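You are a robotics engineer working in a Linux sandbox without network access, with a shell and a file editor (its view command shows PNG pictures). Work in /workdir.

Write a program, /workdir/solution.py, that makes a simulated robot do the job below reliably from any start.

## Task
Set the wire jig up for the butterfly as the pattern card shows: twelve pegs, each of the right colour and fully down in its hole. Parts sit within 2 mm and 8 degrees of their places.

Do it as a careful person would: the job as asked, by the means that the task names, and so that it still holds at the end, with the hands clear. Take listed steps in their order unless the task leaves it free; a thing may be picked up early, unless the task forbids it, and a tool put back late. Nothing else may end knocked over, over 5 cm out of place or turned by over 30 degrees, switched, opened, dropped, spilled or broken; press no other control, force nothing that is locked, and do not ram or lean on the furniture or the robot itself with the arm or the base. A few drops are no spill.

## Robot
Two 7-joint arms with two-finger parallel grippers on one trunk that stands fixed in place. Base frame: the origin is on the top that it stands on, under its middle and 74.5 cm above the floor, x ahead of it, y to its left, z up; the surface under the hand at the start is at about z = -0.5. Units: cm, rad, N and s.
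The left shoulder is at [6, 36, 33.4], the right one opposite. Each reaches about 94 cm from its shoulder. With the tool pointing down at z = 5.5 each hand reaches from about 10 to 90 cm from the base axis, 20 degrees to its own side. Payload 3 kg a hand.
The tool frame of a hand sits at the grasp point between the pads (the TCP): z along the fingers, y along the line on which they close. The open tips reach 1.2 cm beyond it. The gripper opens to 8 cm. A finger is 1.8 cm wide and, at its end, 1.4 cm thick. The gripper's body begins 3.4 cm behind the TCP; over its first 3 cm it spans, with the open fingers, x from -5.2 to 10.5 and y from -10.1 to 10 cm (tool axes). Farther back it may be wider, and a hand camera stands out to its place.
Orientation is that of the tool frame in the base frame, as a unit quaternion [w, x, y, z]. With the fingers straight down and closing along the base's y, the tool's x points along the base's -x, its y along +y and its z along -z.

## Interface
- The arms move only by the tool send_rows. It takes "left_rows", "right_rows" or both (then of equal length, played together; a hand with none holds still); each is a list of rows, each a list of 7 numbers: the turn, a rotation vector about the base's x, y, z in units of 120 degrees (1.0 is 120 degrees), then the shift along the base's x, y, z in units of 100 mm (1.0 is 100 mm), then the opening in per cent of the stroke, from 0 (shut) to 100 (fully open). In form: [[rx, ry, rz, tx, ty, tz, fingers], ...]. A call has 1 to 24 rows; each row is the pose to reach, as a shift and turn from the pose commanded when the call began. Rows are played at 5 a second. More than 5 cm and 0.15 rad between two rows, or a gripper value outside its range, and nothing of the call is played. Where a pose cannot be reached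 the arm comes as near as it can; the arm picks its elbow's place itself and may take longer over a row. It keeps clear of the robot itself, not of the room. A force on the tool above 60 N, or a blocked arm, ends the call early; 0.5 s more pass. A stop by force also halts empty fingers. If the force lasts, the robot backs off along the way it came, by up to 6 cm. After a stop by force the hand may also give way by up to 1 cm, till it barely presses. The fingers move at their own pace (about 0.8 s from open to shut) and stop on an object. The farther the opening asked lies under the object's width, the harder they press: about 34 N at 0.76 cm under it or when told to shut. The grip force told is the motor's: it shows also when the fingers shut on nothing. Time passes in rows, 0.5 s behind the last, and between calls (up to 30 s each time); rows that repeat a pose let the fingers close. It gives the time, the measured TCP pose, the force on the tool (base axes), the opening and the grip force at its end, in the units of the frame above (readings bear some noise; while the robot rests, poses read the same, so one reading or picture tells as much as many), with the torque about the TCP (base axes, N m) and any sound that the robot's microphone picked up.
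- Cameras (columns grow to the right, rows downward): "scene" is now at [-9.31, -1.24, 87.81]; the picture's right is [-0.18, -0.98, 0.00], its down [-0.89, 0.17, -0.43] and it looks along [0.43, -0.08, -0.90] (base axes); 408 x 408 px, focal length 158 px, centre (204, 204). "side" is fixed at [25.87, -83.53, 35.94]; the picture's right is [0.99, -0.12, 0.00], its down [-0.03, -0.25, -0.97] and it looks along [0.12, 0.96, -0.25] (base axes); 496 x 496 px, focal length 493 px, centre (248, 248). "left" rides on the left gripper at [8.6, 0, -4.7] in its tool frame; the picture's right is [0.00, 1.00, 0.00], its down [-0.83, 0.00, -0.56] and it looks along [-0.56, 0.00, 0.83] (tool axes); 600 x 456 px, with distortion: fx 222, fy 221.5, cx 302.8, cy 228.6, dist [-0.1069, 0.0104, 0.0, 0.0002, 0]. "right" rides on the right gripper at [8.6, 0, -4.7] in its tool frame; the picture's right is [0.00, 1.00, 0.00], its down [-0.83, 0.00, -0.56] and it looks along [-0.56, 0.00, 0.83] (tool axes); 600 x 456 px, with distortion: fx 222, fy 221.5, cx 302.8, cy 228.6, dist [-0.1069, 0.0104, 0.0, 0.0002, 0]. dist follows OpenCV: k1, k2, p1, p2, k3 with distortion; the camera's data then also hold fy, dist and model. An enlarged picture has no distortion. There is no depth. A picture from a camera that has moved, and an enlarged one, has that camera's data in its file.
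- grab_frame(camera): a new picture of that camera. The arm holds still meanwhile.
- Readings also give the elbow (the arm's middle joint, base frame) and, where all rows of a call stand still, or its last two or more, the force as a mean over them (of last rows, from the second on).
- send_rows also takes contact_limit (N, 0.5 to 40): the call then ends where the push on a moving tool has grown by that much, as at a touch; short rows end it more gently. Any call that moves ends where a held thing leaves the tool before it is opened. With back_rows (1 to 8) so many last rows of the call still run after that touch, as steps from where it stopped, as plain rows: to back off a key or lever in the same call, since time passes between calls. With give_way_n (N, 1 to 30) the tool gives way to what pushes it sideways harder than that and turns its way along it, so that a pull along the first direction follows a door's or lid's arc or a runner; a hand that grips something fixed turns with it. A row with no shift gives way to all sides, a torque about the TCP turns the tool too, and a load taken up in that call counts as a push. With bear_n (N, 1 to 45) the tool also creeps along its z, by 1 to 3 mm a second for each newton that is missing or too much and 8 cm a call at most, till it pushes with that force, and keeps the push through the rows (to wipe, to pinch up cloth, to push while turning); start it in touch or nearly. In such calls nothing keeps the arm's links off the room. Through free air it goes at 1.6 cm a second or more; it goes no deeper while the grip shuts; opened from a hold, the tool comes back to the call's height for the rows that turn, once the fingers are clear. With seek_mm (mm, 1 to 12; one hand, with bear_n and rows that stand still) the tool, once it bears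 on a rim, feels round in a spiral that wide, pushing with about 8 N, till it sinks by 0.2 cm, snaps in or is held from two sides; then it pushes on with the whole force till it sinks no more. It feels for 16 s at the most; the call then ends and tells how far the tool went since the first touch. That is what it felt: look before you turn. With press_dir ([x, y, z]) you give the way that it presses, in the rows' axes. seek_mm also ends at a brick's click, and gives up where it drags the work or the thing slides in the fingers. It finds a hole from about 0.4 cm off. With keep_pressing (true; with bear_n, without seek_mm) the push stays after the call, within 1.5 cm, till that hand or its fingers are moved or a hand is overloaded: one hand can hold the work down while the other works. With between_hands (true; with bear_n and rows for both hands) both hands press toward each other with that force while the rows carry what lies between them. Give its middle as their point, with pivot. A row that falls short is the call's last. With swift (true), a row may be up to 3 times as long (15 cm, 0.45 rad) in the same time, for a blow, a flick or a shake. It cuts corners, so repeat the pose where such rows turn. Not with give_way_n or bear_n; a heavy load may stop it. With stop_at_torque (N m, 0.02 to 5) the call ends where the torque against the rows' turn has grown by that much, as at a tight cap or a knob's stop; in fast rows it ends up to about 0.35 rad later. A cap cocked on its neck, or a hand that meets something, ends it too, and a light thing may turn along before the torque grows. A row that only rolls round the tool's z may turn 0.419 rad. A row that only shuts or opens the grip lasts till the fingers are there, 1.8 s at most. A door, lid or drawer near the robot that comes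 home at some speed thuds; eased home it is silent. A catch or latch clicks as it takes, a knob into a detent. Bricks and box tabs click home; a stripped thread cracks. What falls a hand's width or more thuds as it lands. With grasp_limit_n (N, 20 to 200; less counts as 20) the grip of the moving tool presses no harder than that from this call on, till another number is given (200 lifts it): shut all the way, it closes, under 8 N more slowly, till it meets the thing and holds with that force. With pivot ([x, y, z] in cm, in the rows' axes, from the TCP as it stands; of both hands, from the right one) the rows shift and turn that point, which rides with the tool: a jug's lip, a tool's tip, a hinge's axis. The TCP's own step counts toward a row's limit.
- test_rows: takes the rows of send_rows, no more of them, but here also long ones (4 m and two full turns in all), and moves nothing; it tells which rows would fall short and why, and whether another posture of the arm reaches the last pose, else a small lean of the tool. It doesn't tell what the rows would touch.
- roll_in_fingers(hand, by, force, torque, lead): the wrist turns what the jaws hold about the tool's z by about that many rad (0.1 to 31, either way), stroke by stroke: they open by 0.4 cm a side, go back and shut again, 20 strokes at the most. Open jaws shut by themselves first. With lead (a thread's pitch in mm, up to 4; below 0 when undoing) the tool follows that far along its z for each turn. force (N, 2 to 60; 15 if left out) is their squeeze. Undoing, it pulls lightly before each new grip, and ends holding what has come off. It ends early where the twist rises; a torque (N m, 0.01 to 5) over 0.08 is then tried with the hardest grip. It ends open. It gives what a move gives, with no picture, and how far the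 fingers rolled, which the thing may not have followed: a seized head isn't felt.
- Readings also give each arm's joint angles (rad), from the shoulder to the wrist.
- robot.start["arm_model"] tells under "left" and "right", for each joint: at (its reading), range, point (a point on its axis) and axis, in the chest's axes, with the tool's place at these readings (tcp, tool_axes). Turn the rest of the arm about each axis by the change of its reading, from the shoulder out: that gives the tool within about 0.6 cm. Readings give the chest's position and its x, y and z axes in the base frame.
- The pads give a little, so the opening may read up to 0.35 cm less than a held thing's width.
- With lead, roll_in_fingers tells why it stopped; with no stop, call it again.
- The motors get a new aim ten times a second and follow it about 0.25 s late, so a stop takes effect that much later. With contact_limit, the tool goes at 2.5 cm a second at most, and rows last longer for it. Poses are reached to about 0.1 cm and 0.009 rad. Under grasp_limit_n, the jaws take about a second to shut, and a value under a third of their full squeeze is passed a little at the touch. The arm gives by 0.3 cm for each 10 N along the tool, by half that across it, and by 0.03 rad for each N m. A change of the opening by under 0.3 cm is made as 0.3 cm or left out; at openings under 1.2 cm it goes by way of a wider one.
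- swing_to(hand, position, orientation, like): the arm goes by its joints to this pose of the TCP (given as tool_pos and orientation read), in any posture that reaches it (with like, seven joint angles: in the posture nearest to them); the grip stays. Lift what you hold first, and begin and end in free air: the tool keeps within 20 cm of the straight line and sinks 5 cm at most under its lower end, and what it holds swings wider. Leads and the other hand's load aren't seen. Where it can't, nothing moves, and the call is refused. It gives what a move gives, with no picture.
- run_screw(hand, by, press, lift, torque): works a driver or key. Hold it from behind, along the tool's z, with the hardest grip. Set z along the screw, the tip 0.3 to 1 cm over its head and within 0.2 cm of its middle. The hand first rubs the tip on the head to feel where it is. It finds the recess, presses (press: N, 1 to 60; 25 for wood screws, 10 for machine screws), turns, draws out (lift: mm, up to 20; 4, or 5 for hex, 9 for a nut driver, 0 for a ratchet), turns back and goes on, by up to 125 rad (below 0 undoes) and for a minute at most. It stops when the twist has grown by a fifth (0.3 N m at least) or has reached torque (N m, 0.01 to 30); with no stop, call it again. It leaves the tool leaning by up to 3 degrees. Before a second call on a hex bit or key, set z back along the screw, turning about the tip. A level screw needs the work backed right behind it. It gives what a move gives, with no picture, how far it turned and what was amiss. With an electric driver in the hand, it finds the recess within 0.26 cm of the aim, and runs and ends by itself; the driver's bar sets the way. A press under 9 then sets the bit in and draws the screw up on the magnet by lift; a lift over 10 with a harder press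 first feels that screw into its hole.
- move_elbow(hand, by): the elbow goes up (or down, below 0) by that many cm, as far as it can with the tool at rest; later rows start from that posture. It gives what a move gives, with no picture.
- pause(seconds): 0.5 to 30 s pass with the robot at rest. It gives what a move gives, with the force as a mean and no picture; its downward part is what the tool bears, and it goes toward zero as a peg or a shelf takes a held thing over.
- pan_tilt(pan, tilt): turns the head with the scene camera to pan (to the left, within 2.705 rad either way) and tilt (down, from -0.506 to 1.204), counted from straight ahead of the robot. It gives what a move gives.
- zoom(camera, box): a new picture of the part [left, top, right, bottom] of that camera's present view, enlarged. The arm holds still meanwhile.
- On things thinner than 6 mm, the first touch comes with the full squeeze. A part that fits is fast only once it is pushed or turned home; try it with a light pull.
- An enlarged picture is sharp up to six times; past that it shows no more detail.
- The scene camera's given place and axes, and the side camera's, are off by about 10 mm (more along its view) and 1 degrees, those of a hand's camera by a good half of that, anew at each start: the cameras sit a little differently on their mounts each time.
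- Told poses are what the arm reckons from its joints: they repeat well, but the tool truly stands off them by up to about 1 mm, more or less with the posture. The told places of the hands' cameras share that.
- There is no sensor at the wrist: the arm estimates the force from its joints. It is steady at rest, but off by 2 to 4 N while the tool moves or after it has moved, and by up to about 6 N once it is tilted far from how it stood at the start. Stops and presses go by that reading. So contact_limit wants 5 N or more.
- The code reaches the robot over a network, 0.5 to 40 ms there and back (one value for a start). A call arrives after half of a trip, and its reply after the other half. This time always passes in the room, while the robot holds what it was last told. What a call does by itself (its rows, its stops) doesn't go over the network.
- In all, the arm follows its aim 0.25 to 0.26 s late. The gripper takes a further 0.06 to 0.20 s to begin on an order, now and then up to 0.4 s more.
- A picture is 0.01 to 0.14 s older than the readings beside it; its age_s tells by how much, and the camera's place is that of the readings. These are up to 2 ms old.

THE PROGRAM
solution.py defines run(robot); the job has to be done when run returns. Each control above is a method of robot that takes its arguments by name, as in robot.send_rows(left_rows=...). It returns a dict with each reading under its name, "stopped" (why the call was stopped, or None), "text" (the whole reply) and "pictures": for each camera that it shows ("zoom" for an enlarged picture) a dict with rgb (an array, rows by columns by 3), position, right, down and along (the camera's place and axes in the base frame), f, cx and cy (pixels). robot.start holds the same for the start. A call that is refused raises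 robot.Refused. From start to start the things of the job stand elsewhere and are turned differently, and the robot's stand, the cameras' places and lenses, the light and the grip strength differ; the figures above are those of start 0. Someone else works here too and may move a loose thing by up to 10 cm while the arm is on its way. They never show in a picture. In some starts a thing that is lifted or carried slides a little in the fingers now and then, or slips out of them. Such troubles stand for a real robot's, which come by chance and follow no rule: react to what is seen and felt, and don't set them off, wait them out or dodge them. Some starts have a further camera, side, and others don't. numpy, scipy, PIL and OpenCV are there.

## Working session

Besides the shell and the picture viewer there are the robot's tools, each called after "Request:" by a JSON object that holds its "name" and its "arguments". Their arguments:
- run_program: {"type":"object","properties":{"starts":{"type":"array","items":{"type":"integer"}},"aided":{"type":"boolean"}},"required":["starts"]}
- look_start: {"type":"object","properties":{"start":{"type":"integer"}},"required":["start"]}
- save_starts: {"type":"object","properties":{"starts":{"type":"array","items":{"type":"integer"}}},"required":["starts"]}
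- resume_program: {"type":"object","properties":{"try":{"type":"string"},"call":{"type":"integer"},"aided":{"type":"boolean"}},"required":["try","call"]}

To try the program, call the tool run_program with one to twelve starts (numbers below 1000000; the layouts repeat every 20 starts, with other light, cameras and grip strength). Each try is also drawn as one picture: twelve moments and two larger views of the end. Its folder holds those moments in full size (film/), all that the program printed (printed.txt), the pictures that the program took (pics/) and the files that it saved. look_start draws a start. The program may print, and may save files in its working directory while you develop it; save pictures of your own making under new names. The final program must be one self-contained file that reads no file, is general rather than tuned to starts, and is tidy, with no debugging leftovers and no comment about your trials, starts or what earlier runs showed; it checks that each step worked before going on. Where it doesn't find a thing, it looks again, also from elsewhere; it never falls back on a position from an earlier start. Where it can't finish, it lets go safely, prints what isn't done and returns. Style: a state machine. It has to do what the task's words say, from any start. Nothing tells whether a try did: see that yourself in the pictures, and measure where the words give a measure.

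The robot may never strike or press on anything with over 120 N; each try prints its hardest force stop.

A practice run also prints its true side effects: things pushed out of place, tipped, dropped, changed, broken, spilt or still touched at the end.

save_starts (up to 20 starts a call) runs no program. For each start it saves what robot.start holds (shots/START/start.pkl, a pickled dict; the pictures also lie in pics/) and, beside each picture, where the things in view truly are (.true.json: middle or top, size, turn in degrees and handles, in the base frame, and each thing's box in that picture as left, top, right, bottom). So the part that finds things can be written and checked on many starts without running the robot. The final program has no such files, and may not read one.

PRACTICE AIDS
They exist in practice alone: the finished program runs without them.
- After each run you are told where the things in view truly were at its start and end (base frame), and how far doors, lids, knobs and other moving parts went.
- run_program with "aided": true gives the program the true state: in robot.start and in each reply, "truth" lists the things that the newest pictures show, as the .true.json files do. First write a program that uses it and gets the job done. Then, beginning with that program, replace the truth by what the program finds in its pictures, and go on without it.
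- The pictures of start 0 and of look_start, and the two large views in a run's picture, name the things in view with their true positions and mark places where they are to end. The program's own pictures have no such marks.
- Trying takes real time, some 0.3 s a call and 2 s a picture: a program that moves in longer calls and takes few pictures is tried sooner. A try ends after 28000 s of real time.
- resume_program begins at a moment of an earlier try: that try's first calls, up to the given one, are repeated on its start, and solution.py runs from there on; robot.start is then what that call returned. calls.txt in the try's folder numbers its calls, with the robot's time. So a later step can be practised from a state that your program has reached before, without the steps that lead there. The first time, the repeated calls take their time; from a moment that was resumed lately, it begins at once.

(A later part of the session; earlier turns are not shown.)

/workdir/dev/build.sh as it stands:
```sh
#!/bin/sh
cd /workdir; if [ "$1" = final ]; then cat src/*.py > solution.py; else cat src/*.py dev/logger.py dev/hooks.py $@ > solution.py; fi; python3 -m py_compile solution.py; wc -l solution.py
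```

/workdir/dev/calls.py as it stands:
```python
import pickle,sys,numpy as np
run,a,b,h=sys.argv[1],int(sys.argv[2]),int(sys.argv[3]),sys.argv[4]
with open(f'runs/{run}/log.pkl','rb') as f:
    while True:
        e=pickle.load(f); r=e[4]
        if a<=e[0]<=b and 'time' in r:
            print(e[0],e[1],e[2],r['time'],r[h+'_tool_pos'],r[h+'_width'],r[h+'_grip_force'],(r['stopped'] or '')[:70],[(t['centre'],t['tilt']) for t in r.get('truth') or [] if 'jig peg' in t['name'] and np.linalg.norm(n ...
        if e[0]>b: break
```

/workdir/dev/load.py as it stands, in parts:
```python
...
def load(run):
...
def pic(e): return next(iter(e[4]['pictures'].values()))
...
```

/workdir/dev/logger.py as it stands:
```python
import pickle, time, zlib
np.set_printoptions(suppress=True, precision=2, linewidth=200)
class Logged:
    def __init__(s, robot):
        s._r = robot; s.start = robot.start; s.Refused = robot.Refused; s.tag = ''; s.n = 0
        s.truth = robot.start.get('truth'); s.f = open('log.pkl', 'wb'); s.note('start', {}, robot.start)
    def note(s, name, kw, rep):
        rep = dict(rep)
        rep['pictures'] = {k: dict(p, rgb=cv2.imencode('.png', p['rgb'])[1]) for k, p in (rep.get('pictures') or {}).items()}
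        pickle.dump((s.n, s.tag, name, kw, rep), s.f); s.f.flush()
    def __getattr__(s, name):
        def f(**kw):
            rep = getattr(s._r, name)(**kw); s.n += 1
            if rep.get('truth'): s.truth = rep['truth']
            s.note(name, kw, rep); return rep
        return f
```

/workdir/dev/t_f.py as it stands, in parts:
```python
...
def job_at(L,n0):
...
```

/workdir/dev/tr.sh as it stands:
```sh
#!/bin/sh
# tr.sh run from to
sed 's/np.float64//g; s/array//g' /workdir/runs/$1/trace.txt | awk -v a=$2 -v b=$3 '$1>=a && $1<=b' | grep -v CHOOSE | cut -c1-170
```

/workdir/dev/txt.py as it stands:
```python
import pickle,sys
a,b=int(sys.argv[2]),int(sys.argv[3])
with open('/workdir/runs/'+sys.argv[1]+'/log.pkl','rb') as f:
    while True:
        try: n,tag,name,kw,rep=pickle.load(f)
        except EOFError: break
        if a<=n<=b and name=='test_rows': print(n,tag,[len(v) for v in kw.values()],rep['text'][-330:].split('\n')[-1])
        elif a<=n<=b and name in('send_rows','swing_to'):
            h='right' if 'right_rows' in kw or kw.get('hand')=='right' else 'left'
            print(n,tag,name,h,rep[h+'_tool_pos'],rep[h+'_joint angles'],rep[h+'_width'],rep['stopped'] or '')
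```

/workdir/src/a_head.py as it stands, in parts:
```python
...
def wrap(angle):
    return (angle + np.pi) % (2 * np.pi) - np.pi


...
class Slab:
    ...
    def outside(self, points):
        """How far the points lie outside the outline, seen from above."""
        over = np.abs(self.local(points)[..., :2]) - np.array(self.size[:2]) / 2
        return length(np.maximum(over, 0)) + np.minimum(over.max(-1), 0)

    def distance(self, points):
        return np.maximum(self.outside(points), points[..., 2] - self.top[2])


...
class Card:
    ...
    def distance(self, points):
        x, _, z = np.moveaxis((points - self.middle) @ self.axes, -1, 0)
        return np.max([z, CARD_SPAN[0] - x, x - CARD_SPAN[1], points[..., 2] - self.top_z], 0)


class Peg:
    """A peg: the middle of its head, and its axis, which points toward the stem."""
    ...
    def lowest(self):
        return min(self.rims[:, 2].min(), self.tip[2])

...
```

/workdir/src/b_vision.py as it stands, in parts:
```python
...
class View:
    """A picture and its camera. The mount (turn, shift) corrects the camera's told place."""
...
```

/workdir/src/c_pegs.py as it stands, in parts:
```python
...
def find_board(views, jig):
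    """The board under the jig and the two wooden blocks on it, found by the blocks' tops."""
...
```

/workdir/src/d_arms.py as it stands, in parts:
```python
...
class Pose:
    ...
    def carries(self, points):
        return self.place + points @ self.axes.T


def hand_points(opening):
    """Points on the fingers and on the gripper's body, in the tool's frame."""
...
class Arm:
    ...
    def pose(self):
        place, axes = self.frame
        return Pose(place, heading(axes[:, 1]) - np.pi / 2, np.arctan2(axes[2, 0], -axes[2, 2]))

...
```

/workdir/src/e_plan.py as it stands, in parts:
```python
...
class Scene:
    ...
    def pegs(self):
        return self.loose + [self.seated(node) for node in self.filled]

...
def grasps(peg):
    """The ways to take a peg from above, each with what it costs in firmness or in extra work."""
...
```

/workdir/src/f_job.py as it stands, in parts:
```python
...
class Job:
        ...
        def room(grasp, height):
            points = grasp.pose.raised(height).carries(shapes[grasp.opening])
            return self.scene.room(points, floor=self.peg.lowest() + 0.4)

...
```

```bash
cd /workdir && dev/build.sh final && for r in "017_start69 270 345" "017_start94 660 720" "017_start97 615 670" "017_start83 770 830" "017_start99 725 870"; do echo "== $r"; dev/tr.sh $r | grep -v "jig \[" | head -48; done
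```

```text
1488 solution.py
== 017_start69 270 345
270 INSERT right t 210.5
271    seat A1 [28.21  1.73  3.85] 60
276    hold True [-0.01 -0.    0.63] [28.23  1.76  6.65] err [0.03 0.06 0.05] tilt 0/1
277    feel False [ 0.05 -0.   -0.05] [ 0.1 -0.4  1.6]
278    feel True [ 0.04 -0.    0.63] [ 0.4 -0.8  1. ]
279 VERIFY right t 219.4
283    set True yellow [0.04 0.02 0.  ] [0.97] -0.26
283 INSPECT right t 221.3
284    grasp [28.1   5.07  1.98] -92 0 2.500000000000006 3.5 0.59
297    peg blue [28.1   5.93  1.57] err [-0.    0.03  0.07] tilt 90/90 [0.04 1.   0.  ] [0.9  0.92 0.87]
297 GRIP right t 234.8
297 !! GRIP: there is no room to take the blue peg
297 RECOVER right t 234.8
300 FIND_JIG right t 246.8
304 READ_CARD right t 249.2
308 SURVEY right t 251.5
323    filled 4 loose 8
323       blue [28.15  5.96  1.57] err [0.05 0.06 0.07] tilt 90/90
323       blue [ 32.71 -22.11   2.49] err [ 0.01 -0.01 -0.01] tilt 0/0
323       red [31.15  6.42  1.39] err [0.05 0.02 0.09] tilt 90/90
323       red [ 32.67 -26.97   2.48] err [-0.03 -0.07 -0.02] tilt 0/0
323       green [ 27.9  -22.05   2.45] err [-0.    0.05 -0.05] tilt 0/0
323       green [ 37.48 -27.06   2.46] err [-0.02 -0.06 -0.04] tilt 0/0
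323       yellow [ 37.53 -22.22   2.47] err [ 0.03 -0.02 -0.03] tilt 0/0
323       yellow [ 27.84 -26.96   2.45] err [-0.06 -0.06 -0.05] tilt 0/0
323 INSPECT right t 259.7
324    grasp [30.98  5.9   1.79] 71 0.0 2.0 3.0 0.0
336    peg red [31.11  6.44  1.34] err [0.01 0.04 0.04] tilt 90/90 [-0.29 -0.96  0.  ] [0.87 0.88 0.92]
336 GRIP right t 272.3
336 !! GRIP: there is no room to take the red peg
336 RECOVER right t 272.3
338 FIND_JIG right t 277.9
342 READ_CARD right t 280.3
== 017_start94 660 720
660    feel False [ 0.03 -0.02  0.04] [-0.1 -1.3  0.2]
661    feel True [-0.05  0.05  0.7 ] [-1.6 -1.1  1.1]
662 VERIFY right t 551.5
666    set True blue [0.07 0.03 0.  ] [0.98] -0.29
668 INSPECT right t 557.8
669    grasp [40.61  7.29  0.51] -4 0 2.970872994234831 4.0 1.31
681    peg red [39.98  6.9   0.17] err [ 0.08  0.1  -0.03] tilt 90/90 [-0.69 -0.73  0.  ] [0.98 0.9  0.97]
681 GRIP right t 565.5
681 !! GRIP: there is no room to take the red peg
681 RECOVER right t 565.5
683 FIND_JIG right t 569.7
687 READ_CARD right t 572.1
691 SURVEY right t 574.5
706    filled 11 loose 0
706 SEARCH right t 585.0
== 017_start97 615 670
616    set True yellow [0.02 0.04 0.  ] [1.] -0.31
621 INSPECT right t 494.6
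622    grasp [ 41.33 -15.59   0.53] -2 0 2.928102541580535 3.9 1.18
634    peg yellow [ 42.12 -14.75  -0.29] err [-0.08 -0.05  0.01] tilt 90/90 [0.23 0.97 0.  ] [0.9  0.95 0.93]
634 GRIP right t 502.8
634 !! GRIP: there is no room to take the yellow peg
634 RECOVER right t 502.8
636 FIND_JIG right t 507.4
640 READ_CARD right t 509.8
644 SURVEY right t 512.2
659    filled 10 loose 2
659       green [29.18  8.52  0.89] err [-0.02 -0.18  0.19] tilt 90/90
659       yellow [ 42.26 -14.96  -0.33] err [ 0.06 -0.26 -0.03] tilt 52/90
659 INSPECT right t 520.3
660    grasp [ 41.3  -15.19   0.76] -6 0 2.0980939681649087 3.1 1.43
== 017_start83 770 830
773    filled 10 loose 2
773       red [7.1  9.88 0.15] err [-0.1   0.38 -0.35] tilt 22/90
773       yellow [31.47 -8.98  0.99] err [-0.03 -0.08  0.09] tilt 90/90
773 INSPECT right t 655.4
774    grasp [7.31 9.89 1.06] 2 0 2.0000000000000004 3.0 0.45
792 !! INSPECT: the red peg cannot be seen from two sides
792 RECOVER right t 664.4
794 FIND_JIG right t 668.6
798 READ_CARD right t 671.0
802 SURVEY right t 673.3
817    filled 10 loose 1
817       yellow [31.46 -8.96  1.02] err [-0.04 -0.06  0.12] tilt 90/90
822 INSPECT left t 692.6
823    grasp [31.45 -8.41  1.77] -89 0.0 1.2 2.2 0.0
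== 017_start99 725 870
733    hold False [-1.15 -0.    0.54] [ 27.76 -10.09  18.05] err [-0.04 -0.09  0.05] tilt 90/90
734    feel False [ 0.01  0.   -0.04] [ 0.6 -1.3 -0.2]
736    hold False [-1.15 -0.    0.54] [29.42 -6.47 17.97] err [ 0.02 -0.07  0.07] tilt 90/90
739 !! HAND_OVER: the green peg has slipped out of the fingers
739 RECOVER right t 587.5
744 FIND_JIG right t 599.2
748 READ_CARD right t 601.6
752 SURVEY right t 603.9
767    filled 9 loose 3
767       red [14.29 -5.43  0.91] err [-0.01  0.07 -0.09] tilt 90/90
767       green [29.46 -6.55  3.1 ] err [-0.04  0.05 -0.1 ] tilt 90/90
767       green [38.44 -8.7   2.91] err [-0.06 -0.1   0.01] tilt 0/0
772 INSPECT left t 624.3
773    grasp [29.67 -6.05  3.65] -113 0 1.6000000000000023 2.6 0.45
785    peg green [29.52 -6.64  3.16] err [ 0.02 -0.04 -0.04] tilt 90/90 [-0.41 -0.91  0.  ] [0.92 0.98 0.92]
785 GRIP left t 634.3
786    grasp [29.74 -6.13  3.71] -114 0 1.6000000000000023 2.6 0.45
789    feel False [ 0.03 -0.02  0.04] [-0.4 -1.7 -1.4]
793 HAND_OVER left t 640.6
793 LAY_DOWN left t 640.6
802    feel True [0.04 0.   0.45] [-0.6 -0.9  0.1]
804 SURVEY left t 650.1
822    filled 9 loose 2
822       red [14.28 -5.56  0.79] err [-0.02 -0.06 -0.21] tilt 90/90
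822       green [  8.58 -12.3    0.62] err [-0.02 -0.   -0.08] tilt 90/90
822 INSPECT left t 665.4
823    grasp [  8.03 -12.33   1.17] 3 0.0 1.6 2.6 0.0
841 !! INSPECT: the green peg cannot be seen from two sides
841 RECOVER left t 674.2
843 FIND_JIG left t 679.3
847 READ_CARD left t 681.6
851 SURVEY left t 683.9
866    filled 9 loose 2
866       red [14.27 -5.64  0.75] err [-0.03 -0.14 -0.25] tilt 90/90
866       green [  8.59 -12.31   0.61] err [-0.01 -0.01 -0.09] tilt 90/90
866 INSPECT left t 691.4
867    grasp [  8.04 -12.35   1.16] 4 0.0 1.6 2.6 0.0
```

Request:
{"name": "run_program", "arguments": {"starts": [103,117]}}

```text
start 103: the program ran to its end; ended at 457 s after 578 calls; force stops 0; side effects: none; picture: runs/018_start103/film.png
truly, at the start (base frame, cm): wire jig middle [29.4, 2.4, 1.2], turned -173.0 degrees; blue jig peg middle [20.5, 17.1, 1.6], turned 103.0 degrees; blue jig peg middle [36.2, -12.9, 2.5], turned -78.0 degrees; red jig peg middle [29.6, 18.6, 2.5], turned -78.0 degrees; red jig peg middle [37.2, -17.6, 2.5], turned -78.0 degrees; green jig peg middle [34.3, 19.6, 2.5], turned -78.0 degrees; green jig peg middle [41.9, -16.7, 2.5], turned -78.0 degrees; green jig peg middle [23.9, 22.3, 2.5], turned -78.0 degrees; green jig peg middle [31.5, -13.9, 2.5], turned -78.0 degrees; yellow jig peg middle [33.3, 24.2, 2.5], turned -78.0 degrees; yellow jig peg middle [32.5, -18.6, 2.5], turned -78.0 degrees; yellow jig peg middle [28.6, 23.3, 2.5], turned -78.0 degrees; yellow jig peg middle [40.9, -12.0, 2.5], turned -78.0 degrees; pattern card middle [54.5, 12.6, 12.8], turned -75.0 degrees; peg block middle [36.7, -15.3, 1.1], turned -78.0 degrees; peg block middle [29.1, 20.9, 1.1], turned -78.0 degrees
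truly, at the end (base frame, cm): wire jig middle [29.4, 2.4, 1.2], turned -173.0 degrees; blue jig peg middle [35.8, -0.9, 2.7], turned 168.0 degrees; blue jig peg middle [23.9, -2.3, 2.7], turned -76.0 degrees; red jig peg middle [32.9, 6.8, 2.7], turned -79.0 degrees; red jig peg middle [24.9, 5.9, 2.7], turned -79.0 degrees; green jig peg middle [29.2, 4.4, 2.7], turned -78.0 degrees; green jig peg middle [21.4, 1.4, 2.7], turned -78.0 degrees; green jig peg middle [37.4, 3.3, 2.7], turned -78.0 degrees; green jig peg middle [29.6, 0.4, 2.7], turned -78.0 degrees; yellow jig peg middle [20.7, 7.4, 2.7], turned -78.0 degrees; yellow jig peg middle [32.1, -3.4, 2.7], turned -78.0 degrees; yellow jig peg middle [36.6, 9.3, 2.7], turned -78.0 degrees; yellow jig peg middle [28.1, -3.8, 2.7], turned -78.0 degrees
INSERT: the blue peg has slipped out of the fingers
All pegs are set as the card shows.

start 117: the program ran to its end; ended at 458 s after 584 calls; force stops 0; side effects: none; picture: runs/018_start117/film.png
truly, at the start (base frame, cm): wire jig middle [28.4, -1.9, 0.8], turned -5.0 degrees; blue jig peg middle [22.0, 16.3, 1.6], turned -88.0 degrees; blue jig peg middle [25.5, -16.8, 2.1], turned -103.0 degrees; red jig peg middle [32.7, 14.6, 2.1], turned -103.0 degrees; red jig peg middle [24.4, -21.5, 2.1], turned -103.0 degrees; green jig peg middle [37.4, 13.5, 2.1], turned -103.0 degrees; green jig peg middle [29.1, -22.6, 2.1], turned -103.0 degrees; green jig peg middle [29.1, 20.3, 2.1], turned -103.0 degrees; green jig peg middle [20.8, -15.8, 2.1], turned -103.0 degrees; yellow jig peg middle [38.5, 18.2, 2.1], turned -103.0 degrees; yellow jig peg middle [19.8, -20.4, 2.1], turned -103.0 degrees; yellow jig peg middle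 [33.8, 19.2, 2.1], turned -103.0 degrees; yellow jig peg middle [30.2, -17.9, 2.1], turned -103.0 degrees; pattern card middle [52.9, -12.0, 12.4], turned -94.0 degrees; peg block middle [33.3, 16.9, 0.7], turned -103.0 degrees; peg block middle [25.0, -19.2, 0.7], turned -103.0 degrees
truly, at the end (base frame, cm): wire jig middle [28.4, -1.9, 0.8], turned -5.0 degrees; blue jig peg middle [34.7, 1.5, 2.3], turned -4.0 degrees; blue jig peg middle [22.8, 2.6, 2.3], turned -103.0 degrees; red jig peg middle [32.0, -6.2, 2.3], turned -103.0 degrees; red jig peg middle [24.1, -5.6, 2.3], turned -103.0 degrees; green jig peg middle [28.6, 0.1, 2.3], turned -103.0 degrees; green jig peg middle [20.4, -1.2, 2.3], turned -103.0 degrees; green jig peg middle [36.4, -2.6, 2.3], turned -103.0 degrees; green jig peg middle [28.3, -3.9, 2.3], turned -102.0 degrees; yellow jig peg middle [26.9, 4.3, 2.3], turned -102.0 degrees; yellow jig peg middle [35.9, -8.6, 2.3], turned -103.0 degrees; yellow jig peg middle [30.9, 3.9, 2.3], turned -103.0 degrees; yellow jig peg middle [19.9, -7.2, 2.3], turned -103.0 degrees
INSPECT: the blue peg is not where it was seen
All pegs are set as the card shows.
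```

```bash
cd /workdir && wc -l solution.py && ls runs/018_start103 && grep -n -i "left the\|leaves\|slip" runs/018_start103/calls.txt | head
```

```text
1488 solution.py
calls.txt
film
film.png
pics
printed.txt
solution.py
```

View /workdir/runs/018_start103/film.png

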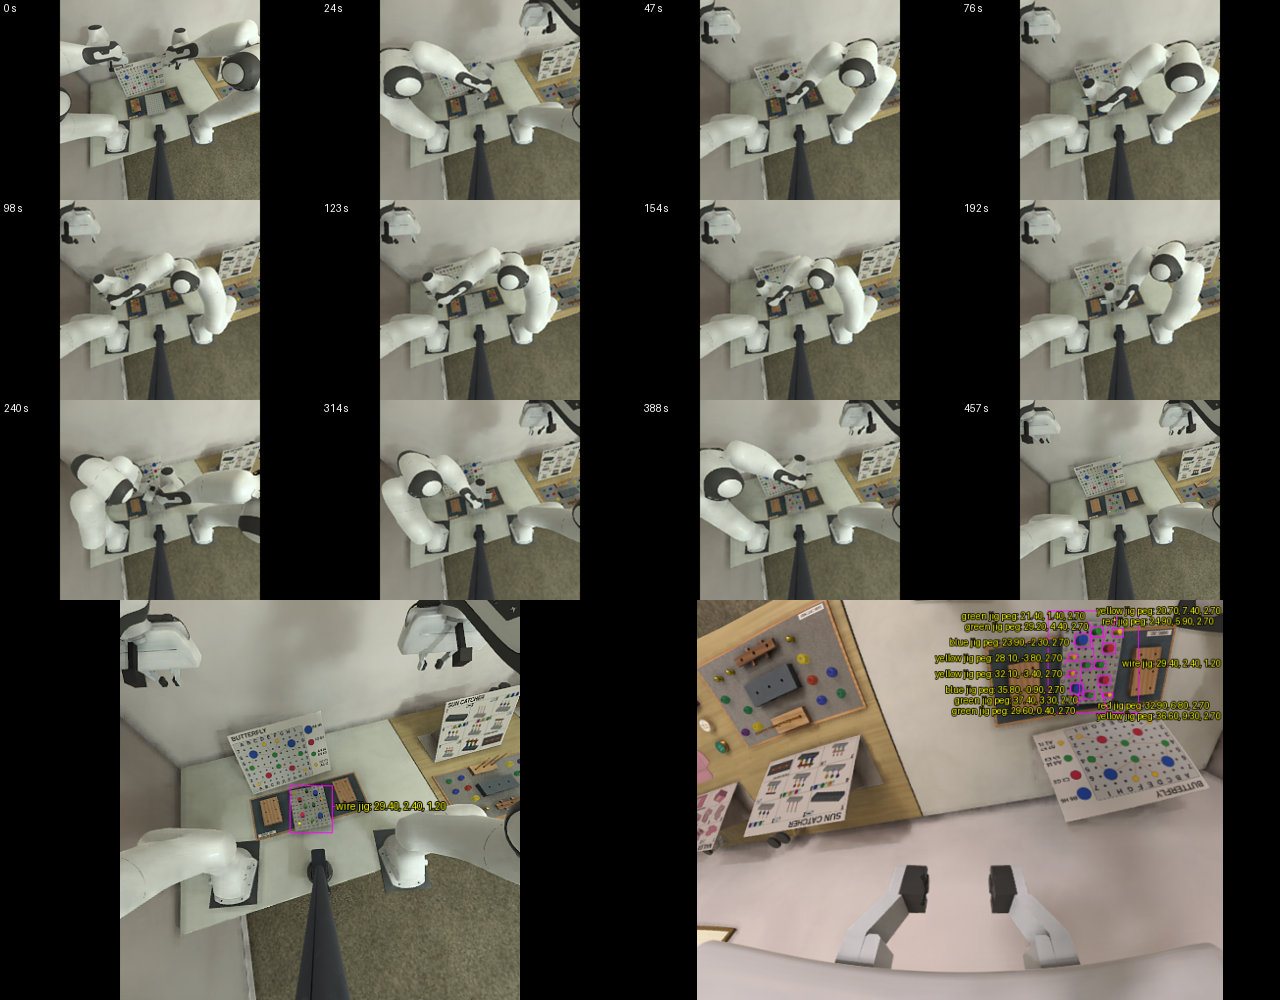

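```bash
cd /workdir && cat dev/load.py dev/mc.py; cat dev/kin.py | head -60; cat > dev/t_room.py <<'E'
import sys
src=open('/workdir/dev/t_f.py').read().split("if __name__")[0]; exec(src)
L=load(sys.argv[1]); n=int(sys.argv[2])
j,v=job_at(L,n)
wide=[e for e in L if e[1]=='survey' and e[2]=='grab_frame' and e[0]<n][-3:]
st=[e[4] for e in L if e[2]=='state' and e[1]=='grip' and e[0]<=n+1][-1]
j.peg=Peg(*st['peg'])
a=j.arm if wide[0][3]['camera']==j.arm.name else j.other
s=j.scene; s.slabs=find_board([View(pic(e),a.mount,a.white) for e in wide],s.jig)
print(j.peg.middle,j.peg.axis,'card',s.card.distance(j.peg.middle),[round(x.outside(j.peg.middle),2) for x in (s.jig,*s.slabs)])
res=[]
for g in grasps(j.peg):
    pts=g.pose.carries(hand_points(g.opening)); fl=j.peg.lowest()+.4
    res.append((s.room(pts,fl),np.degrees(wrap(g.pose.yaw)),g.pose.pitch,g.opening,g.cost,s.card.distance(pts).min(),min(p.distance(pts).min() for p in s.pegs()),*[x.distance(pts).min() for x in (s.jig,*s.slabs)]))
res.sort(reverse=True)
print(np.array(res[:6]))
E
python3 dev/t_room.py 017_start94 680; python3 dev/t_room.py 017_start97 633; python3 dev/t_room.py 017_start69 296;  python3 dev/t_room.py 017_start69 335
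```

```text
import pickle,sys,time,glob,os
exec(''.join(open(f).read() for f in sorted(glob.glob('/workdir/src/*.py'))))
exec(open('/workdir/dev/show.py').read())
np.set_printoptions(suppress=True,precision=2,linewidth=200)
def load(run):
    L=[]
    with open(run+'/log.pkl','rb') as f:
        while True:
            try: e=pickle.load(f)
            except EOFError: break
            for p in e[4]['pictures'].values(): p['rgb']=cv2.imdecode(p['rgb'],1)
            L.append(e)
    return L
def pic(e): return next(iter(e[4]['pictures'].values()))
def true_peg(t):
    col=t['name'].split()[0]; c=np.array(t['centre'],float)
    a=np.radians(t['yaw']-90); tl=np.radians(t['tilt'])
    ax=np.array([np.cos(a)*np.sin(tl),np.sin(a)*np.sin(tl),-np.cos(tl)])
    return Peg(col,c-ax*STEM/2,ax)
def sil(v,p,grow=0):
    ring=CIRCLE@across(p.axis)
    pts=np.vstack([p.crown-p.axis*grow+ring*(p.radius+grow-0.05),p.shoulder+p.axis*grow+ring*(p.radius+grow)])
    m=np.zeros(v.picture['rgb'].shape[:2],np.uint8)
    if (p.middle-v.place)@v.axes[:,2]>3: cv2.fillConvexPoly(m,cv2.convexHull(np.round(v.project(pts)).astype(np.int32)),1)
    return m>0
def sets(run):
    L=load(run); out=[]; T={}
    for e in L:
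        for t in e[4].get('truth') or []: T[(t['name'],tuple(np.round(np.array(t['centre'])/0.5)))]=t
        if e[2]=='mount': out.append(dict(e[4],survey=[],pegs=[],run=run)); o=out[-1]; o['jig']=Jig(o['top'],o['yaw']); o['card']=find_card(View(cp,o['mount'],o['white']),o['jig'].table_z)
        elif e[2]=='peg': o['pegs'].append((e[4]['t'],[]))
        elif e[4]['pictures'] and e[1]=='card': cp=pic(e)
        elif e[4]['pictures'] and e[1]=='survey': o['survey'].append(View(pic(e),o['mount'],o['white']))
        elif e[4]['pictures'] and e[1].startswith('peg'): o['pegs'][-1][1].append(View(pic(e),o['mount'],pickle.load(open('/workdir/dev/zw.pkl','rb'))[run.split('_')[-1]+o['arm'][0]]))
    for o in out: o['truth']=list(T.values())
    return out
RUNS=sorted(glob.glob('/workdir/runs/00[89]_start*'))
exec(open('/workdir/dev/t_f.py').read().split("if __name__")[0])
from functools import lru_cache
hp=lru_cache(None)(hand_points)
L=load('runs/013_start44'); vs=[]
for e in L:
    if e[2]=='grab_frame' and e[1]=='survey' and len(vs)<3: j,v=job_at(L,e[0]); vs.append(v)
s=j.scene; s.slabs=find_board(vs,s.jig); rng=np.random.default_rng(0); res=Counter()
nodes=list(s.card.pattern)
for k in range(4000):
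    node=nodes[rng.integers(12)]; c=s.card.pattern[node]; r=RADIUS[c]; n=rng.integers(12)
    s.filled=set([x for x in sorted(nodes) if x!=node][:n]); s.loose=[]
    p=s.jig.top+s.jig.axes@[rng.uniform(-15,15),rng.uniform(-8,8),0]; a=rng.uniform(0,6.3)
    on=s.jig.outside(p)<0; p[2]=(s.jig.top[2] if on else s.jig.board_z)+r
    peg=Peg(c,p,[np.cos(a),np.sin(a),0]); pts=np.vstack([peg.rims,peg.tip,(peg.rims[:36]+peg.rims[36:72])/2])
    if s.room(pts,peg.lowest()+0.4)<0.0 or sum(v for kk,v in res.items() if kk[0]==on)>=60: continue
    ok=any(s.room(g.pose.carries(hp(round(g.opening,1))),peg.lowest()+0.4)>0.05 for g in sorted(grasps(peg),key=lambda g:g.cost))
    res[(bool(on),ok)]+=1
    if not ok: print(on,c,n,s.jig.local(p)[:2],round(np.degrees(wrap(a-s.jig.yaw))))
print(res)
exec(open('/workdir/dev/load.py').read())
S0=pickle.load(open('/workdir/shots/0/start.pkl','rb'))
def fk(q,h='left'):
    m=S0['arm_model'][h]; R=np.eye(3); t=np.array([0,0,33.4]); pts=[]
    for a,p,d in zip(m['axis'],m['point'],np.array(q)-m['at']):
        p=np.array(p); pts.append(R@p+t); r=turn(np.array(a)*d); t=t+R@(p-r@p); R=R@r
    return R@m['tcp']+t, R@np.array(m['tool_axes']).T, np.array(pts)
def ik(pose,q,h='left',w=1.0):
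    def f(x):
        p,R,pts=fk(x,h); s,e,wr=pts[0],pts[3],pts[5]
        n=unit(np.cross(wr-s,UP))
        return np.r_[p-pose.place,30*Rotation.from_matrix(R@pose.axes.T).as_rotvec(),w*x[2]]
    return least_squares(f,q).x
if __name__=='__main__':
  for P in [(31,-6,18),(30,-9,18),(28,-10,18)]:
    for a in (-30,0,15,30,45):
        yaw=-np.pi/2-np.radians(a); q=np.array([1,0,0,2.3,0,.9,-.5]); print(P,a)
        for pitch in np.linspace(0,-np.pi/2,13):
            q=ik(Pose(P,yaw,pitch),q)
            if round(np.degrees(pitch))%30==0: pts=fk(q)[2]; print('    ',round(np.degrees(pitch)),q,pts[3],pts[5],pts[6])Traceback (most recent call last):
  File "/workdir/dev/t_room.py", line 3, in <module>
    L=load(sys.argv[1]); n=int(sys.argv[2])
  File "<string>", line 7, in load
FileNotFoundError: [Errno 2] No such file or directory: '017_start94/log.pkl'
Traceback (most recent call last):
  File "/workdir/dev/t_room.py", line 3, in <module>
    L=load(sys.argv[1]); n=int(sys.argv[2])
  File "<string>", line 7, in load
FileNotFoundError: [Errno 2] No such file or directory: '017_start97/log.pkl'
Traceback (most recent call last):
  File "/workdir/dev/t_room.py", line 3, in <module>
    L=load(sys.argv[1]); n=int(sys.argv[2])
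  File "<string>", line 7, in load
FileNotFoundError: [Errno 2] No such file or directory: '017_start69/log.pkl'
Traceback (most recent call last):
  File "/workdir/dev/t_room.py", line 3, in <module>
    L=load(sys.argv[1]); n=int(sys.argv[2])
  File "<string>", line 7, in load
FileNotFoundError: [Errno 2] No such file or directory: '017_start69/log.pkl'
```

```bash
cd /workdir && python3 dev/txt.py 017_start83 774 792 | cut -c1-330 | head -30; dev/tr.sh 017_start83 735 773 | head -30; python3 dev/txt.py 017_start99 734 741 | cut -c1-400
```

```text
774 inspect [5] every row is in reach
775 inspect [2] right hand would fall short: row 2 (row 2: the arm would meet the other arm; short by 1.4 cm and 0.017 rad; no clear posture reaches the last pose from here; it does with the tool turned by [-0.017, 0.262, 0.0] rad about the base axes)
776 inspect [4] right hand would fall short: row 3, 4 (row 3: the arm would meet the other arm; short by 1.4 cm and 0.017 rad; no clear posture reaches the last pose from here; it does with the tool turned by [-0.017, 0.262, 0.0] rad about the base axes)
777 inspect [6] right hand would fall short: row 5, 6 (row 5: the arm would meet the other arm; short by 1.4 cm and 0.0 rad; no clear posture reaches the last pose from here; it does with the tool turned by [-0.017, 0.262, 0.0] rad about the base axes)
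778 inspect [4] right hand would fall short: row 3, 4 (row 3: the arm would meet the other arm; short by 4.2 cm and 0.035 rad; no clear posture reaches the last pose from here; it does with the tool turned by [-0.017, 0.262, 0.0] rad about the base axes)
779 inspect [6] right hand would fall short: row 5, 6 (row 5: the arm would meet the other arm; short by 4.6 cm and 0.0 rad; no clear posture reaches the last pose from here; it does with the tool turned by [-0.017, 0.262, 0.0] rad about the base axes)
780 inspect [4] right hand would fall short: row 3, 4 (row 3: the arm would meet the other arm; short by 6.2 cm and 0.052 rad; no clear posture reaches the last pose from here; it does with the tool turned by [-0.017, 0.262, 0.0] rad about the base axes)
781 inspect [6] right hand would fall short: row 5, 6 (row 5: the arm would meet the other arm; short by 6.4 cm and 0.0 rad; no clear posture reaches the last pose from here; it does with the tool turned by [-0.017, 0.262, 0.0] rad about the base axes)
782 inspect [2] right hand would fall short: row 2 (row 2: the arm would meet the robot's body; short by 2.4 cm and 0.017 rad; no clear posture reaches the last pose from here; it does with the tool turned by [-0.192, 0.175, 0.0] rad about the base axes)
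783 inspect [4] right hand would fall short: row 3, 4 (row 3: the arm would meet the robot's body; short by 2.4 cm and 0.017 rad; no clear posture reaches the last pose from here; it does with the tool turned by [-0.192, 0.175, 0.0] rad about the base axes)
784 inspect [5] right hand would fall short: row 4, 5 (row 4: the arm would meet the robot's body; short by 2.6 cm and 0.0 rad; no clear posture reaches the last pose from here; it does with the tool turned by [-0.192, 0.175, 0.0] rad about the base axes)
785 inspect [4] right hand would fall short: row 3, 4 (row 3: the arm would meet the robot's body; short by 1.3 cm and 0.017 rad; no clear posture reaches the last pose from here; it does with the tool turned by [-0.192, 0.175, 0.0] rad about the base axes)
786 inspect [5] right hand would fall short: row 4, 5 (row 4: the arm would meet the robot's body; short by 1.3 cm and 0.0 rad; no clear posture reaches the last pose from here; it does with the tool turned by [-0.192, 0.175, 0.0] rad about the base axes)
787 inspect [4] right hand would fall short: row 4 (row 4: the arm would meet the robot's body; short by 11.9 cm and 0.0 rad; no clear posture reaches the last pose from here; it does with the tool turned by [-0.192, 0.175, 0.0] rad about the base axes)
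788 inspect [5] right hand would fall short: row 5 (row 5: the arm would meet the robot's body; short by 12.3 cm and 0.0 rad; no clear posture reaches the last pose from here; it does with the tool turned by [-0.192, 0.175, 0.0] rad about the base axes)
789 inspect [2] every row is in reach
790 inspect send_rows right [7.35, 9.9, 6.21] [0.841, 0.398, 0.602, 2.484, -0.621, 0.394, 1.943] 3.04 
755    feel True [-0.07 -0.07  0.34] [-0.5  1.1  2.8]
757 SURVEY right t 640.5
773    jig [29.39  2.38  2.12] -173.21
773    filled 10 loose 2
773       red [7.1  9.88 0.15] err [-0.1   0.38 -0.35] tilt 22/90
773       yellow [31.47 -8.98  0.99] err [-0.03 -0.08  0.09] tilt 90/90
773 INSPECT right t 655.4
734 hand_over send_rows right [29.18, -7.0, 18.5] [0.136, -0.37, 0.838, 2.782, 0.449, 0.665, -0.569] 1.48 
737 hand_over send_rows right [29.97, -5.33, 18.5] [0.094, -0.311, 0.873, 2.731, 0.4, 0.653, -0.52] 0.0 stopped in row 5 (right hand): the held thing left the tool; the commanded pose is now the measured one
738 hand_over send_rows left [30.97, -2.97, 18.03] [1.375, 0.457, -0.813, 2.541, 1.841, 1.826, -2.806] 3.61 
739 hand_over send_rows right [27.49, -10.64, 18.52] [0.234, -0.497, 0.745, 2.896, 0.536, 0.695, -0.649] 0.0 
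740 recover send_rows right [27.49, -10.63, 18.51] [0.234, -0.497, 0.745, 2.896, 0.534, 0.696, -0.649] 0.99 
741 recover send_rows left [40.04, 13.99, 33.07] [0.899, -0.454, -0.304, 2.519, -0.154, 1.063, -1.299] 3.61 
```

```bash
cd /workdir && python3 dev/t_room.py runs/017_start94 680; python3 dev/t_room.py runs/017_start97 633; python3 dev/t_room.py runs/017_start69 296;  python3 dev/t_room.py runs/017_start69 335; python3 dev/calls.py 017_start99 728 738 right | cut -c1-260;  dev/tr.sh 017_start99 690 733
```

```text
[40.36  7.3   0.17] [-0.69 -0.73  0.  ] card 4.398724632813307 [np.float64(4.25), np.float64(0.65), np.float64(19.78), np.float64(10.74)]
[[ -0.13  -3.44   0.     4.     1.43   0.66  -0.13   2.07   0.31   8.86   2.27]
 [ -0.13  -3.44   0.     4.     1.31   0.92  -0.13   2.07   0.01   8.86   2.27]
 [ -0.13  -3.44   0.     3.5    1.53   0.66  -0.13   2.07   0.32   8.86   2.27]
 [ -0.13  -3.44   0.     3.5    1.41   0.92  -0.13   2.07   0.02   8.86   2.27]
 [ -0.13 -13.44   0.     3.8    1.4    0.35  -0.13   1.79  -0.08   9.61   2.27]
 [ -0.13 -13.44   0.     3.3    1.5    0.35  -0.13   1.88  -0.05   9.61   2.27]]
[ 42.   -15.28  -0.29] [0.23 0.97 0.  ] card 0.9440540675657604 [np.float64(5.55), np.float64(4.75), np.float64(9.74), np.float64(26.86)]
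[[ -0.99 176.96   0.5    4.4    1.68  -0.59  -0.02  -0.45   1.35   2.76  15.93]
 [ -0.99 176.96   0.5    3.9    1.78  -0.59  -0.02  -0.45   1.35   2.76  15.93]
 [ -1.25 176.96   0.5    4.4    1.56  -0.85  -0.08  -0.45   1.35   3.05  15.94]
 [ -1.25 176.96   0.5    3.9    1.66  -0.85  -0.08  -0.45   1.35   3.05  15.94]
 [ -1.39  -3.04   0.     4.4    1.18  -0.99  -0.04   2.16   2.37   2.36  15.93]
 [ -1.39  -3.04   0.     3.9    1.28  -0.99  -0.04   2.16   2.42   2.36  15.93]]
[28.08  5.38  1.57] [0.04 1.   0.  ] card 17.79549231439929 [np.float64(1.14), np.float64(-6.12), np.float64(25.64), np.float64(2.96)]
[[  -0.12   87.95    0.      3.5     0.59   10.7    -0.03   -0.12    0.44   14.52    2.37]
 [  -0.12  -92.05    0.      3.5     0.59   10.25   -0.03   -0.12    0.44   19.82    2.37]
 [  -0.12   87.95    0.      3.      0.69   10.7    -0.02   -0.12    0.44   14.52    2.37]
 [  -0.12  -92.05    0.      3.      0.69   10.25   -0.02   -0.12    0.44   19.82    2.37]
 [  -0.13   67.95    0.      3.5     1.23    9.79   -0.06   -0.13    0.44   12.83    0.58]
 [  -0.13 -112.05    0.      3.5     1.23    7.81   -0.06   -0.13    0.44   17.76    0.58]]
[31.27  6.96  1.34] [-0.29 -0.96  0.  ] card 14.898397032866296 [np.float64(2.82), np.float64(-9.26), np.float64(27.21), np.float64(1.39)]
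[[  -0.13   63.21    0.      2.7     1.03    7.25   -0.13    0.25    0.21   12.76   -0.03]
 [  -0.13 -116.79    0.      2.7     1.03    4.96   -0.13    0.25    0.21   17.51   -0.03]
 [  -0.14   73.21    0.      2.5     0.69    7.2    -0.14    0.85    0.21   13.99    0.12]
 [  -0.14 -106.79    0.      2.5     0.69    5.63   -0.14    0.85    0.21   19.08    0.12]
 [  -0.14  -96.79    0.      2.8     0.77    6.68   -0.14    1.63    0.21   20.97    0.19]
 [  -0.14   83.21    0.      2.8     0.77    7.47   -0.14    1.63    0.21   15.69    0.19]]
728 hand_over swing_to 571.6 [27.51, -10.61, 18.59] 1.48 37.1  [([27.8, -10.0, 18.0], 90)] []
729 hand_over swing_to 573.2 [27.5, -10.62, 18.58] 1.48 37.3  [([27.8, -10.0, 18.0], 90)] []
730 hand_over send_rows 578.1 [27.5, -10.61, 18.58] 1.48 37.3  [([27.8, -10.0, 18.0], 90)] []
731 hand_over send_rows 580.0 [27.5, -10.62, 18.58] 1.48 37.5  [([27.8, -10.0, 18.0], 90)] []
732 hand_over pause 581.0 [27.51, -10.63, 18.58] 1.48 37.3  [([27.8, -10.0, 18.0], 90)] []
734 hand_over send_rows 583.2 [29.18, -7.0, 18.5] 1.48 37.5  [([29.4, -6.4, 17.9], 90)] []
735 hand_over pause 584.2 [29.17, -7.01, 18.5] 1.48 37.0  [([29.4, -6.4, 17.9], 90)] []
737 hand_over send_rows 585.5 [29.97, -5.33, 18.5] 0.0 28.4 stopped in row 5 (right hand): the held thing left the tool; the comma [([29.5, -6.6, 3.2], 90)] ['heard: thud']
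738 hand_over send_rows 586.4 [29.97, -5.33, 18.5] 0.0 28.4  [([29.5, -6.6, 3.2], 90)] []
690    hold True [ 0.01 -0.    0.69] [21.36  9.99  7.19] err [ 0.06 -0.01  0.09] tilt 0/0
691    feel False [-0.06 -0.   -0.06] [ 1.9 -1.1 -0.6]
692    feel True [-0.03  0.03  1.56] [ 1.  -2.1  0. ]
693    feel True [ 0.02 -0.    1.25] [-1.2 -2.4  2.3]
694 VERIFY right t 535.7
697    jig [27.48 11.38  2.6 ] 83.11
698    set True yellow [0.02 0.05 0.  ] [1.] -0.33
698 INSPECT right t 537.7
699    grasp [27.13 32.43  3.5 ] -114 0.0 1.6 2.6 0.0
715    peg green [26.87 31.74  3.14] err [ 0.07  0.04 -0.06] tilt 90/90 [0.46 0.89 0.  ] [0.87 0.8 ]
715 GRIP right t 549.6
716    grasp [27.12 32.23  3.69] -117 0.0 1.6 2.6 0.0
719    feel False [ 0.05  0.03 -0.01] [-0.4 -1.  -0.8]
723 HAND_OVER right t 555.6
733    hold False [-1.15 -0.    0.54] [ 27.76 -10.09  18.05] err [-0.04 -0.09  0.05] tilt 90/90
```

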